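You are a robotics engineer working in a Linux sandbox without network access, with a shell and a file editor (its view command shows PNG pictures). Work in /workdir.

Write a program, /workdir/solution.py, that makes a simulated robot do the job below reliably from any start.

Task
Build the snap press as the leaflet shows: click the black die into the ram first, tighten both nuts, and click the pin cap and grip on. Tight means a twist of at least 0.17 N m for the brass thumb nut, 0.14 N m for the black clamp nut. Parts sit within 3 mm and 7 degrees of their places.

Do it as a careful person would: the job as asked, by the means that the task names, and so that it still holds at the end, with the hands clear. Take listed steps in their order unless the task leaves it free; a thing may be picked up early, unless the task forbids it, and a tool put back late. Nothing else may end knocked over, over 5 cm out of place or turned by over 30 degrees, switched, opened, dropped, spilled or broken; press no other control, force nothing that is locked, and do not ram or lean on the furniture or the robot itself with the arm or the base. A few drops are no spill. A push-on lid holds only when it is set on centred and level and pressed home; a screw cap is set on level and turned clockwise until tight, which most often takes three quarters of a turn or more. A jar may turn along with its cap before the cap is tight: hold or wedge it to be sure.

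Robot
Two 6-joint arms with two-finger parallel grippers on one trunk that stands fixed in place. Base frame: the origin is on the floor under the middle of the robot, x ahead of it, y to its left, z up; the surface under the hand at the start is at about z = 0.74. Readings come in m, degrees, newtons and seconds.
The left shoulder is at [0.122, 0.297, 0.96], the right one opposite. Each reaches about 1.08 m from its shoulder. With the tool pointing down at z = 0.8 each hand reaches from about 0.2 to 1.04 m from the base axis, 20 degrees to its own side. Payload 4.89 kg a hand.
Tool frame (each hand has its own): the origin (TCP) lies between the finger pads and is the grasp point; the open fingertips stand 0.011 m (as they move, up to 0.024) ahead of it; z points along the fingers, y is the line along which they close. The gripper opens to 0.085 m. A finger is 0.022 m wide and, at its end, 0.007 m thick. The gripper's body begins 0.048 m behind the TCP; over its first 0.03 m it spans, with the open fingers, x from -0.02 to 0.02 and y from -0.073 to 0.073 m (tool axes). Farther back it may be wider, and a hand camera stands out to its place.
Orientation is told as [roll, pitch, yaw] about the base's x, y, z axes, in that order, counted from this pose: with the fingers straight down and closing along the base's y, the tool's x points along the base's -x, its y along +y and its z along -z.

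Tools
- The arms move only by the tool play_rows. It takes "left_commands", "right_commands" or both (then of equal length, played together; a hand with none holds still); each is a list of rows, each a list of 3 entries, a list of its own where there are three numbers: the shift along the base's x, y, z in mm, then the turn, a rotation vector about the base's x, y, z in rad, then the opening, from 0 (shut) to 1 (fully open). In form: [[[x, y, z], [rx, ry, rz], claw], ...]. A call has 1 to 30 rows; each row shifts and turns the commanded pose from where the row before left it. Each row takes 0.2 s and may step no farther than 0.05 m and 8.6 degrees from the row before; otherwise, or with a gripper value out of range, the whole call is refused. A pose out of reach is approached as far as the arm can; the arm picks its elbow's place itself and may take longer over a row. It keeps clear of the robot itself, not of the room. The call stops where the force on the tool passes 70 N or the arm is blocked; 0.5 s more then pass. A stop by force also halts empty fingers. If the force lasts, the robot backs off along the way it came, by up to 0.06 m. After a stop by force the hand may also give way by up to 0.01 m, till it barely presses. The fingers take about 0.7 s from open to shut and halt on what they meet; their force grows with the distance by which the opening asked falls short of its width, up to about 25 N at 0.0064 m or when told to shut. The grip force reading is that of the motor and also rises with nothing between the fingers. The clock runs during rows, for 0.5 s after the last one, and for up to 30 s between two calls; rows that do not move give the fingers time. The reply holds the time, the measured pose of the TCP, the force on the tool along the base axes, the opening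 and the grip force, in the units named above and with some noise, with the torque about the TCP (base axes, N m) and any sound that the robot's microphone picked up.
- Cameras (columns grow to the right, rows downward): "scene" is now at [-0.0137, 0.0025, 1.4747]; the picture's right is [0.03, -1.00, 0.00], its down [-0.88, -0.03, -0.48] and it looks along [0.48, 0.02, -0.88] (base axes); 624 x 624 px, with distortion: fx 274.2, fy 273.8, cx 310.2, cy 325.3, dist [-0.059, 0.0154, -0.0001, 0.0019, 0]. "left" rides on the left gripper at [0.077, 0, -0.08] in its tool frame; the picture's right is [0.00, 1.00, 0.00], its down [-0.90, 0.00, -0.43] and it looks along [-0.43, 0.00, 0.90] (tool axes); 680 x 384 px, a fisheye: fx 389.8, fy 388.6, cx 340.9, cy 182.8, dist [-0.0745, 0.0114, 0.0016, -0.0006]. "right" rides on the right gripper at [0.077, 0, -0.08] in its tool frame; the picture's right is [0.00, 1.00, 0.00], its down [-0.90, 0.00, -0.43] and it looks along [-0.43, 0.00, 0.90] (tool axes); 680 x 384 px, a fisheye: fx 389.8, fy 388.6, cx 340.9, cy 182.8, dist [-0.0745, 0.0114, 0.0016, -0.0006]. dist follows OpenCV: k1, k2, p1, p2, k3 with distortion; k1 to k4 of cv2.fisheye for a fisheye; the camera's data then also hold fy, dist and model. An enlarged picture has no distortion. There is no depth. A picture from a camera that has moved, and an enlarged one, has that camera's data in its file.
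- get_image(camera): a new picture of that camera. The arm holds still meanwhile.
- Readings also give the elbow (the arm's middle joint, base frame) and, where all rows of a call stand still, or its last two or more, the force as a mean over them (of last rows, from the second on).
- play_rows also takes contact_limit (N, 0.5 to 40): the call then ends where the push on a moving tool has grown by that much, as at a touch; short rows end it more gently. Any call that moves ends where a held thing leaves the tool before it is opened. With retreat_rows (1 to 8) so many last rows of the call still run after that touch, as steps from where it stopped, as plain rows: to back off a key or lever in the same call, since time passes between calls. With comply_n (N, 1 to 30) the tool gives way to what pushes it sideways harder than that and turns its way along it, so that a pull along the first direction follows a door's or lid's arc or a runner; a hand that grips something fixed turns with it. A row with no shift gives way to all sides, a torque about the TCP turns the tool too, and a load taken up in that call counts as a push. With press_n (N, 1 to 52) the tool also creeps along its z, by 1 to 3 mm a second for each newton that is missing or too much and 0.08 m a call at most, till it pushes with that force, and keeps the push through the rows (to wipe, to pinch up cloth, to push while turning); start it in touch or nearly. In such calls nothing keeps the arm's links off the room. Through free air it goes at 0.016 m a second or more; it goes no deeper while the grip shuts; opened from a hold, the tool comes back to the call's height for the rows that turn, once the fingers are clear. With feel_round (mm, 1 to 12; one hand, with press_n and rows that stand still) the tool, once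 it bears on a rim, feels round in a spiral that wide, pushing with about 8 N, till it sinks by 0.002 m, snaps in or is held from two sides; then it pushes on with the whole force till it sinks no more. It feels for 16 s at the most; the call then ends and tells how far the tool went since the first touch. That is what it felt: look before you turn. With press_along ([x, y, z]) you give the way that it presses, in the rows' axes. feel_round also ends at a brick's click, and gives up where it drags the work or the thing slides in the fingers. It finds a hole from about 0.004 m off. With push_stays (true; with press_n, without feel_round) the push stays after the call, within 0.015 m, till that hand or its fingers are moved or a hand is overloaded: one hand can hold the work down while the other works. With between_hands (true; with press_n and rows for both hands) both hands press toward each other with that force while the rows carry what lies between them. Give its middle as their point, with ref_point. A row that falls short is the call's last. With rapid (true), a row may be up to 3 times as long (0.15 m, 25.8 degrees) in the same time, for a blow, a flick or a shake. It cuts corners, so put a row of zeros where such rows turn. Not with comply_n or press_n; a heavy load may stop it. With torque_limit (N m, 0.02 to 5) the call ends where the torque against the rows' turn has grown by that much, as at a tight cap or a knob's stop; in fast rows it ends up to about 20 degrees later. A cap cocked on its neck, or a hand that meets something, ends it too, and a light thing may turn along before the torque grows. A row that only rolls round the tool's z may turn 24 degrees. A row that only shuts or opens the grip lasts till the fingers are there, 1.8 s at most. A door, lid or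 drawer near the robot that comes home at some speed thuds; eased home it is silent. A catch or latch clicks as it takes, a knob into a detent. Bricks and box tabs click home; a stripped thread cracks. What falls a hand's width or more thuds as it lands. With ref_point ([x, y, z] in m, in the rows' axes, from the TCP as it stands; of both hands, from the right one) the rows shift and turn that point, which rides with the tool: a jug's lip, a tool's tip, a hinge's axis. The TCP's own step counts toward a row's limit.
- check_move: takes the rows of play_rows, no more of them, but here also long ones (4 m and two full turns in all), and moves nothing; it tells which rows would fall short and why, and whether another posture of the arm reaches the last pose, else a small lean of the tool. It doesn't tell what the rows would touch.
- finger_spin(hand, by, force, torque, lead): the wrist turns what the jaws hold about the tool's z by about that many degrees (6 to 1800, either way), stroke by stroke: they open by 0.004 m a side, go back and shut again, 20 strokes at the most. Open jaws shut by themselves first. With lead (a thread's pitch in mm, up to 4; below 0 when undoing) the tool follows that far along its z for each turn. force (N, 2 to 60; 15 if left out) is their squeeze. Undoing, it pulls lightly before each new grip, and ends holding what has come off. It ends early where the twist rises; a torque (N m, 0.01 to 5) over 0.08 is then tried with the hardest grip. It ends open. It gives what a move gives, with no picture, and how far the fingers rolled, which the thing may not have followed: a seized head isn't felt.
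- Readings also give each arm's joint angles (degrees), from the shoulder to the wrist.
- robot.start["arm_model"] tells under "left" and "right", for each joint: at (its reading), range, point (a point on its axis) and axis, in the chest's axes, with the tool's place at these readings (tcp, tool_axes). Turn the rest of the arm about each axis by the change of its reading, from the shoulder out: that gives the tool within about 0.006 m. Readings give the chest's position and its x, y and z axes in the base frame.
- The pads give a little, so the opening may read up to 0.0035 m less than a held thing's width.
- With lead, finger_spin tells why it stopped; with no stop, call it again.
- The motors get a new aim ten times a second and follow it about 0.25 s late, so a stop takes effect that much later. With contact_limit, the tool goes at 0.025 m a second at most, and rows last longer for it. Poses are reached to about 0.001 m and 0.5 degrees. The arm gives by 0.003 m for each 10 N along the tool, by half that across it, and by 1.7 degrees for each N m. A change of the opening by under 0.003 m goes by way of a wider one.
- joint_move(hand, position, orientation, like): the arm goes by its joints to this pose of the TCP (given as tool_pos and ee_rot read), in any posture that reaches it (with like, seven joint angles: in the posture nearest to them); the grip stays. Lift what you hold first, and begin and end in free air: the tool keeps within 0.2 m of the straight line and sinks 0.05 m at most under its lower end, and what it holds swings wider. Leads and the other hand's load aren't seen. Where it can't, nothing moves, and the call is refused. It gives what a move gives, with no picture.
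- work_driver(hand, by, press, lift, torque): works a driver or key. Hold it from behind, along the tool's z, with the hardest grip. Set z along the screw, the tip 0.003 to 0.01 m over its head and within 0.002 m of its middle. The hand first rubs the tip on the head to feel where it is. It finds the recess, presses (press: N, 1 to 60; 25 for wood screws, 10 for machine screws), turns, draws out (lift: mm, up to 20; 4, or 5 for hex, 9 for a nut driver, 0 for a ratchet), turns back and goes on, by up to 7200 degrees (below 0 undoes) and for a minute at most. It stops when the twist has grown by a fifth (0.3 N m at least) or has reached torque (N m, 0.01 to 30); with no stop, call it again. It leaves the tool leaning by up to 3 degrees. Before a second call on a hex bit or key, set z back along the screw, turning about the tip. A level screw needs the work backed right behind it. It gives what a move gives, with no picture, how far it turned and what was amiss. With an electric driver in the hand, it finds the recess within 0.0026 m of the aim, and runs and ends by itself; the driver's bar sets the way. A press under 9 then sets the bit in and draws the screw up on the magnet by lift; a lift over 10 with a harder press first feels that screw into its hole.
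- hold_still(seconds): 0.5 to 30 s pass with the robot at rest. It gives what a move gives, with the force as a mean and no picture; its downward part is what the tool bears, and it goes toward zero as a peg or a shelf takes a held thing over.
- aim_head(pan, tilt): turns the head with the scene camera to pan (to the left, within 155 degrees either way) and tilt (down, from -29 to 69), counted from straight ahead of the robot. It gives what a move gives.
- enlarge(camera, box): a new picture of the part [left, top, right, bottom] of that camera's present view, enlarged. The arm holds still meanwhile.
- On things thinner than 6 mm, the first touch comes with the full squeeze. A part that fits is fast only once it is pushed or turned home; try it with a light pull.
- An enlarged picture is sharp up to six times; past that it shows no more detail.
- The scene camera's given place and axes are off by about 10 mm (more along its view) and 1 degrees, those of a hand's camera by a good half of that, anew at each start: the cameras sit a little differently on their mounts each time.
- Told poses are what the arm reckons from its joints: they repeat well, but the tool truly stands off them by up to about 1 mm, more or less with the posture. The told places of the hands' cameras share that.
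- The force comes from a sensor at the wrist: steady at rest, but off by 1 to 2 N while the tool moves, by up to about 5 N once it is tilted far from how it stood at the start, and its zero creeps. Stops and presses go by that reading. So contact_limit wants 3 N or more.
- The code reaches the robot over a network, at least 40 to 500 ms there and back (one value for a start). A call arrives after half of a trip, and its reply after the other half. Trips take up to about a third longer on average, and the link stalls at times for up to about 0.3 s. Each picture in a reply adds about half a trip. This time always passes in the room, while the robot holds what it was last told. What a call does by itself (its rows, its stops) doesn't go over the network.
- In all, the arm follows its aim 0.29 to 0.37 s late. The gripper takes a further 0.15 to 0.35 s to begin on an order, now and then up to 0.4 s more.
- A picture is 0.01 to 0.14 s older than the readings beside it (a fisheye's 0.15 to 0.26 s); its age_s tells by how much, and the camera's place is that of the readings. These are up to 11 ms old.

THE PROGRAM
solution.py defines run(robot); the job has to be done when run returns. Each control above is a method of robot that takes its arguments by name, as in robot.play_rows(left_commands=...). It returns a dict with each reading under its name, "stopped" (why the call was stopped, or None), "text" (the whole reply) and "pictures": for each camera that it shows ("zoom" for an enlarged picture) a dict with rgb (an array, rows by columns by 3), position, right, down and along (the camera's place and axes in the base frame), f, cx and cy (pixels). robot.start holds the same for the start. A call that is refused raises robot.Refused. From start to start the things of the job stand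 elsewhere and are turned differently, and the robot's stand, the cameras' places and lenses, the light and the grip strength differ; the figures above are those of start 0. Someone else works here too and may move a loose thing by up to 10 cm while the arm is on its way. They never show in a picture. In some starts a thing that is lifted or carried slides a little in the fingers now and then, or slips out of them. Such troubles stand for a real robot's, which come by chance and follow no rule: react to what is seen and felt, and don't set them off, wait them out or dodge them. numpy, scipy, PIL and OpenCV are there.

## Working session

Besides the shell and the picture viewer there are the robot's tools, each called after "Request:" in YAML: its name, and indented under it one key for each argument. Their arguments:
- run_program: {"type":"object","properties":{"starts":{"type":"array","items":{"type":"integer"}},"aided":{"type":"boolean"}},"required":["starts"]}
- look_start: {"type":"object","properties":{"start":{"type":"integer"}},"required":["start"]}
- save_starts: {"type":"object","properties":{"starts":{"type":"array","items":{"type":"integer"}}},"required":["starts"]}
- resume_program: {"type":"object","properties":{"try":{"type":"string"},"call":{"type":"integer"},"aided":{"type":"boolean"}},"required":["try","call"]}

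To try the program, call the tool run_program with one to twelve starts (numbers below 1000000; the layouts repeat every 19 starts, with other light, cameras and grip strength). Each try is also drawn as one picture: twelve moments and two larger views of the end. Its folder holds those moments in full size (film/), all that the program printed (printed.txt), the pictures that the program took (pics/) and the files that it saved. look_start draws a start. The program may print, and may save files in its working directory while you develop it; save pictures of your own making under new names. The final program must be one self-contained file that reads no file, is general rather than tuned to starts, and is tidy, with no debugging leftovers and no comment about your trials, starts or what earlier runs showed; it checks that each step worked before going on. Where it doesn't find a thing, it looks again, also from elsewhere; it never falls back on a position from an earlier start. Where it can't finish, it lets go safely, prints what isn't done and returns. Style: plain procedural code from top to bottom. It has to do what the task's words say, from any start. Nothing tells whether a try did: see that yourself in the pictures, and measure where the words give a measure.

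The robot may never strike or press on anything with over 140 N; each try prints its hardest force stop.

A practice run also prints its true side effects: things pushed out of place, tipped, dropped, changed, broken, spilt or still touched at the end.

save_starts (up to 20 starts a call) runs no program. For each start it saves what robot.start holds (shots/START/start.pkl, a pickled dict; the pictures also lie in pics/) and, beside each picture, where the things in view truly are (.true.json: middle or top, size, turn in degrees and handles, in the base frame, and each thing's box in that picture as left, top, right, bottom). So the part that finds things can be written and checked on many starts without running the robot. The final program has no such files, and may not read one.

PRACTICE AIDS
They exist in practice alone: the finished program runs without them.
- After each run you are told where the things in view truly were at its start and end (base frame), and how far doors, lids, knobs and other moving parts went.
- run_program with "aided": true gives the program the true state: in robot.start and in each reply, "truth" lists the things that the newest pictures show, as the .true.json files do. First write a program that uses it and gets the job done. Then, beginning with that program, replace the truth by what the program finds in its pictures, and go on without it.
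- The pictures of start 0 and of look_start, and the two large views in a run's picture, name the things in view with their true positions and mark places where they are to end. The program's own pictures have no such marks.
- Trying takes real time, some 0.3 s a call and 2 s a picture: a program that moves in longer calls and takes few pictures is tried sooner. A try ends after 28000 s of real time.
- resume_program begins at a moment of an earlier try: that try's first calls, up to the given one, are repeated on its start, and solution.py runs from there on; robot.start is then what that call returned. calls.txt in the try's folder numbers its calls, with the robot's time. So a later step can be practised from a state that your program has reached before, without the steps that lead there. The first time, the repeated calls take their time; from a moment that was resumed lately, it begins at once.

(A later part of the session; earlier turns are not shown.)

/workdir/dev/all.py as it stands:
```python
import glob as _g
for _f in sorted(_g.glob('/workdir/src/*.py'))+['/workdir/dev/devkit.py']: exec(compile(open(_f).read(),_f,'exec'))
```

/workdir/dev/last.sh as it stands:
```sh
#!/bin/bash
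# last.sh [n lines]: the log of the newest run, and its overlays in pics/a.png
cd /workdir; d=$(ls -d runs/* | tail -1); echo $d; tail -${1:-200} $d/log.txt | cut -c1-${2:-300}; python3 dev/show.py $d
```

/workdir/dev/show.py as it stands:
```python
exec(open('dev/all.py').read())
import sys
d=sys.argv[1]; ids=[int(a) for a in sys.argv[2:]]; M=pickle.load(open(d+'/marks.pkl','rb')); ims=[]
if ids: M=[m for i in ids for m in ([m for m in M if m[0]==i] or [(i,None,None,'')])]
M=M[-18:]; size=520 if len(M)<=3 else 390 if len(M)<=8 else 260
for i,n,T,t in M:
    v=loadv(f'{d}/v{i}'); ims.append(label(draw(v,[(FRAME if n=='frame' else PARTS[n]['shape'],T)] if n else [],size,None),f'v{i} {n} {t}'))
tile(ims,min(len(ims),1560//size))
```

Request:
resume_program:
  try: "019_start12"
  call: 251

```text
start 12: the program crashed; ended at 755 s after 121 calls; force stops 0; side effects: sp lever is still touched; sp pin is still touched; picture: runs/020_start12/film.png
truly, at the start (base frame, m): brass die middle [0.528, 0.069, 0.761], turned -43.0 degrees; edge guide middle [0.336, -0.008, 0.76], turned 119.0 degrees; press head middle [0.555, 0.212, 0.796], turned 124.0 degrees; return spring middle [0.509, 0.376, 0.763], turned 155.0 degrees; ram middle [0.616, 0.373, 0.785], turned 135.0 degrees; press lever middle [0.607, -0.232, 0.771], turned 0.0 degrees; pivot pin middle [0.507, -0.253, 0.767], turned -103.0 degrees; brass thumb nut middle [0.634, -0.359, 0.757], turned -168.0 degrees; black clamp nut middle [0.45, -0.289, 0.757], turned -152.0 degrees; black die middle [0.587, 0.309, 0.761], turned 136.0 degrees; lever grip middle [0.488, -0.414, 0.779], turned 157.0 degrees; pin cap middle [0.429, -0.428, 0.757], turned -21.0 degrees; press frame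 middle [0.537, -0.05, 0.809], turned -90.0 degrees; snap press leaflet middle [0.782, -0.08, 0.873], turned -91.0 degrees; snap press kit board middle [0.507, -0.05, 0.755], turned -90.0 degrees
truly, at the end (base frame, m): brass die middle [0.488, -0.047, 0.779], turned -46.0 degrees; edge guide middle [0.529, -0.047, 0.779], turned -90.0 degrees; press head middle [0.538, -0.047, 0.871], turned -90.0 degrees; return spring middle [0.488, -0.046, 0.871], turned 116.0 degrees; ram middle [0.487, -0.047, 0.859], turned 63.0 degrees; press lever middle [0.483, -0.047, 0.909], turned -89.0 degrees; pivot pin middle [0.526, -0.104, 0.904], turned -168.0 degrees; brass thumb nut middle [0.635, -0.358, 0.757], turned -168.0 degrees; black clamp nut middle [0.451, -0.288, 0.757], turned -152.0 degrees; black die middle [0.488, -0.047, 0.82], turned 72.0 degrees; lever grip middle [0.489, -0.413, 0.779], turned 157.0 degrees; pin cap middle [0.43, -0.427, 0.757], turned -21.0 degrees; press frame middle [0.538, -0.047, 0.809], turned -90.0 degrees; snap press kit board middle [0.507, -0.049, 0.755], turned -90.0 degrees; snap press leaflet middle [0.782, -0.08, 0.873], turned -91.0 degrees
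== lever held call 291 t 572
Traceback (most recent call last):
  File "solution.py", line 1753, in run
    install('pin',pin_goals,push=8); S['busy']='right'; withdraw('left'); checkpoint('pin in')
    ~~~~~~~^^^^^^^^^^^^^^^^^^^^^^^^
  File "solution.py", line 1620, in install
    raise RuntimeError(f"the {name} does not go into its place")
RuntimeError: the pin does not go into its place
```

```bash
cd /workdir && dev/last.sh
```

```text
runs/020_start12
  [251 473s] plan pin (np.float64(3.05278246158264), np.int64(0), [('right', 5), ('right', 15)]) 0.4s
  [251 473s] plan lever (np.float64(3.770552493590717), np.int64(0), [('left', 0), ('left', 1)]) 3.5s
  [257 493s] loose lever v63 l 1.20 moved 1.2 [ 0.72 -0.2  -0.59] at [  70.77 -110.19   21.2 ] tilt 0.2
  [259 498s] play_rows left {'contact_limit': 7} at [  70.17 -206.57   46.1 ] F [-0.2 -1.   0.4] M [ 0.14 -0.04  0.02] op 26.4 {}
  [262 501s] in hand lever v64 l 1.16 mid [-32.49  -0.03  24.71] d [-1.04 -0.03  0.24] [-0.02 -0.86 -0.01] op 12.0 Fz -2.0 tool [-0.02 -0.59  0.21]
  [262 501s] vantage lever [70.02 44.97 34.88] tool z [-0. -0. -1.] x [-1.  0.  0.]
  [265 508s] in hand lever v65 l 1.00 mid [-32.38  -0.08  24.7 ] d [ 0.1  -0.05 -0.01] [-0.06  0.78  0.15] op 12.0 Fz -2.2 tool [ 0.06  0.21 -0.01]
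  [266 508s] sight head v66 s 0.83 n 37 d seat [-0.02 -0.35  0.01] [ 0.04 -0.01  0.12]
  [272 518s] play_rows left {'contact_limit': 5} at [-134.46   -0.3   179.  ] F [-1.7 -1.5  0.1] M [ 0.22 -0.13  0.02] op 12.0 {'stopped': 'stopped in row 5 (left hand): the force on the too'}
  [273 535s] play_rows left {'press_n': 5, 'press_along': [0.9999, 0.0019, 0.0154], 'feel_round': 3} at [-130.26   -1.98  180.1 ] F [-5.03 -0.71 -0.22] M [0.13 0.07 0.01] op 12.0 {'the left tool went since the first touch': '[0.0042, -0.0018, 0.0013]'}
  [276 539s] slid lever False off [-19.57  -1.54  -2.52] origin [-33.06  -1.11 153.28] load [ 0.63  0.4  -2.81]
  [277 541s] vantage lever [69.9  45.15 34.84] tool z [ 0.01 -0.   -1.  ] x [-1.   -0.   -0.01]
  [280 544s] in hand lever v67 l 0.98 mid [-32.4   -0.14  24.77] d [-0.02 -0.06  0.07] [-0.09 -0.49  0.11] op 12.0 Fz -1.7 tool [-0.28  0.14  0.06]
  [281 544s] sight head v68 s 0.87 n 38 d seat [ 0.12 -0.73  0.02] [0.03 0.01 0.15]
  [288 556s] play_rows left {'contact_limit': 5} at [-133.26   -0.19  179.3 ] F [-3.4 -0.3 -1.4] M [0.04 0.12 0.04] op 12.0 {'stopped': 'stopped in row 7 (left hand): the force on the too'}
  [289 569s] play_rows left {'press_n': 5, 'press_along': [0.9999, 0.0024, 0.0151], 'feel_round': 3} at [-82.66  -0.86 180.6 ] F [-2.17 -0.8  -1.23] M [0.16 0.1  0.03] op 12.0 {'the left tool went since the first touch': '[0.0507, -0.0009, 0.0014]'}
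  [290 570s] slid lever True off [30.    0.07 11.55] origin [ 16.64   0.25 167.36] load [-0.42  0.25  0.7 ]
  [291 572s] hold_still left {'seconds': 0.5} at [-82.76  -0.96 180.6 ] F [-0.13 -1.07 -1.11] M [0.16 0.05 0.03] op 12.0 {}
== lever held call 291 t 572
  [291 572s] plan pin (np.float64(5.170357651873449), np.int64(0), [('right', 5), ('right', 21)]) 1.3s
  [294 578s] loose pin v69 l 1.09 moved 0.6 [-0.54  0.06  0.09] at [ -35.98 -296.97    3.59] tilt 80.3
  [296 581s] play_rows right {'contact_limit': 7} at [  16.6  -296.51   31.3 ] F [ 0.9  0.3 -0.5] M [-0.03  0.15  0.02] op 33.6 {}
  [299 585s] in hand pin v70 l 1.09 mid [12.42 -0.   22.61] d [ 0.03 -0.    0.1 ] [-0.    0.36 -0.  ] op 19.6 Fz -1.6 tool [-0.05 -0.26  0.07]
  [299 585s] vantage pin [0. 0. 0.] tool z [-0.25  0.26 -0.93] x [0.07 0.97 0.25]
  [302 591s] in hand pin v71 l 1.19 mid [12.48 -0.1  22.63] d [ 0.06 -0.1   0.01] [ 0.   -0.   -0.01] op 19.6 Fz -1.9 tool [ 0.65 -0.6  -0.01]
  [303 591s] sight head v72 s 0.42 n 246 d seat [-0.73 -0.32 -0.02] [-0.06 -0.03  0.78]
  [306 597s] play_rows right {'contact_limit': 8} at [ -7.6  -61.17 173.9 ] F [ 0.  -0.8 -0.8] M [0.07 0.05 0.01] op 19.6 {'stopped': 'stopped in row 12 (right hand): the force on the t'}
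  [307 614s] play_rows right {'press_n': 8, 'press_along': [-0.0134, 0.9999, -0.0033], 'feel_round': 3} at [ -6.71 -57.87 173.7 ] F [ 0.19 -7.64 -1.94] M [0.04 0.12 0.17] op 19.9 {'the right tool went since the first touch': '[0.0009, 0.003, -0.0003]'}
  [310 618s] slid pin False off [  1.32 -26.66   0.36] origin [-12.87  -1.95 155.59] load [-1.08 -1.49  0.82]
  [311 621s] vantage pin [0. 0. 0.] tool z [-0.25  0.26 -0.93] x [0.07 0.97 0.25]
  [314 623s] in hand pin v73 l 1.20 mid [10.54 -0.29 21.68] d [-1.94 -0.19 -0.95] [ 0.02 -0.02 -0.06] op 19.9 Fz -2.2 tool [ 0.1  -0.26  0.02]
  [315 623s] sight head v74 s 0.42 n 245 d seat [-0.4  -0.03 -0.07] [-0.2  -0.02  0.61]
  [319 631s] play_rows right {'contact_limit': 8} at [ -7.81 -58.07 173.8 ] F [ 0.6 -1.4 -1.6] M [0.07 0.1  0.02] op 19.6 {'stopped': 'stopped in row 12 (right hand): the force on the t'}
  [320 648s] play_rows right {'press_n': 8, 'press_along': [-0.0105, 0.9999, -0.0056], 'feel_round': 3} at [ -8.12 -54.67 173.5 ] F [-0.06 -7.28 -1.98] M [-0.11  0.05  0.14] op 19.9 {'the right tool went since the first touch': '[-0.0002, 0.003, -0.0005]'}
  [323 652s] slid pin False off [  0.84 -26.15  -0.55] origin [-13.03  -1.14 154.62] load [-1.65 -0.33 -0.48]
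  [324 654s] vantage pin [0. 0. 0.] tool z [-0.25  0.26 -0.93] x [0.07 0.97 0.25]
  [327 657s] in hand pin v75 l 1.19 mid [ 8.86 -0.36 20.06] d [-1.68 -0.07 -1.62] [ 0.01  0.93 -0.05] op 19.9 Fz -2.3 tool [ 0.33 -0.14  0.06]
  [328 657s] sight head v76 s 0.41 n 252 d seat [ 0.02  0.93 -0.03] [-0.13 -0.02  0.04]
  [331 664s] play_rows right {'contact_limit': 8} at [ -8.12 -55.17 172.7 ] F [ 0.4 -2.4 -2. ] M [0.04 0.11 0.05] op 19.9 {'stopped': 'stopped in row 12 (right hand): the force on the t'}
  [332 681s] play_rows right {'press_n': 8, 'press_along': [-0.0005, 1.0, -0.0045], 'feel_round': 3} at [ -6.93 -51.47 169.2 ] F [-0.63 -7.17 -2.14] M [-0.13  0.18  0.41] op 19.9 {'the right tool went since the first touch': '[0.0012, 0.0034, -0.0037]'}
  [335 685s] slid pin False off [ -0.3  -26.36  -4.33] origin [-13.75  -0.4  150.88] load [-3.11 -2.22 -1.86]
  [336 688s] vantage pin [0. 0. 0.] tool z [-0.24  0.24 -0.94] x [0.06 0.97 0.23]
  [339 691s] in hand pin v77 l 1.03 mid [ 6.39 -0.46 19.36] d [-2.48 -0.1  -0.71] [ 0.06  1.62 -0.26] op 19.9 Fz -1.9 tool [-0.04 -0.24 -0.04]
  [340 691s] sight head v78 s 0.39 n 249 d seat [-0.15  1.74 -0.09] [-0.31 -0.02 -0.07]
  [345 699s] play_rows right {'contact_limit': 8} at [ -8.61 -59.47 173.  ] F [-0.1 -3.3 -2.4] M [ 0.14  0.03 -0.03] op 19.6 {'stopped': 'stopped in row 6 (right hand): the force on the to'}
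  [346 705s] play_rows right {'press_n': 8, 'press_along': [0.0015, 1.0, -0.0077], 'feel_round': 3} at [ -9.73 -51.17 170.5 ] F [ 0.64 -6.26 -2.73] M [0.06 0.11 0.03] op 19.6 {'stopped': 'stopped in row 21 (right hand): it sank and bears ', 'the right tool went since the first touch': '[-0.0009, 0.0
  [347 706s] slid pin False off [ -0.63 -29.63  -3.33] origin [-14.25  -2.86 151.82] load [-0.15 -0.8  -0.63]
  [348 708s] vantage pin [0. 0. 0.] tool z [-0.24  0.21 -0.95] x [0.06 0.98 0.2 ]
  [351 711s] in hand pin v79 l 1.07 mid [ 6.35 -0.39 19.19] d [-0.04  0.07 -0.17] [-0.01  0.67  0.05] op 19.6 Fz -1.8 tool [0.13 0.02 0.  ]
  [352 711s] sight head v80 s 0.26 n 253 d seat [ 0.01  0.73 -0.02] [-0.04 -0.03 -0.27]
  [356 719s] play_rows right {'contact_limit': 8} at [ -9.01 -59.27 173.1 ] F [ 1.  -2.2 -3.2] M [0.05 0.24 0.07] op 19.6 {'stopped': 'stopped in row 7 (right hand): the force on the to'}
  [357 724s] play_rows right {'press_n': 8, 'press_along': [0.0048, 1.0, -0.0029], 'feel_round': 3} at [ -9.73 -50.97 170.9 ] F [ 0.58 -6.19 -2.72] M [-0.04  0.1   0.04] op 19.6 {'stopped': 'stopped in row 21 (right hand): it sank and bears ', 'the right tool went since the first touch': '[-0.0009, 
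  [358 725s] slid pin False off [ -0.55 -28.64  -2.72] origin [-14.    -2.88 152.49] load [-0.26 -0.87 -0.41]
  [359 728s] vantage pin [0. 0. 0.] tool z [-0.24  0.2  -0.95] x [0.06 0.98 0.19]
  [362 731s] in hand pin v81 l 1.10 mid [ 6.67 -0.45 18.88] d [ 0.32 -0.07 -0.3 ] [-0.01  1.12  0.05] op 19.6 Fz -2.2 tool [ 0.24 -0.15 -0.1 ]
  [363 731s] sight head v82 s 0.27 n 250 d seat [-0.31  1.07 -0.  ] [-0.   -0.02 -0.1 ]
  [368 741s] play_rows right {'contact_limit': 8} at [ -9.13 -50.97 171.2 ] F [ 1.6 -2.5 -4.8] M [-0.17  0.18  0.03] op 19.6 {'stopped': 'stopped in row 12 (right hand): the force on the t'}
  [369 750s] play_rows right {'press_n': 8, 'press_along': [0.0019, 1.0, -0.0022], 'feel_round': 3} at [ -6.73 -49.27 170.7 ] F [-0.02 -7.78 -3.68] M [-0.08  0.16  0.1 ] op 19.9 {'stopped': 'stopped in row 17 (right hand): it sank and bears ', 'the right tool went since the first touch': '[0.0022, 0
  [371 753s] slid pin False off [  0.3  -27.97  -1.57] origin [-13.47  -1.86 153.66] load [-0.64  0.39  0.09]
```

```bash
cd /workdir && python3 dev/show.py runs/020_start12 64 65 66 68 70 71 72 82
```

```text
(no output)
```

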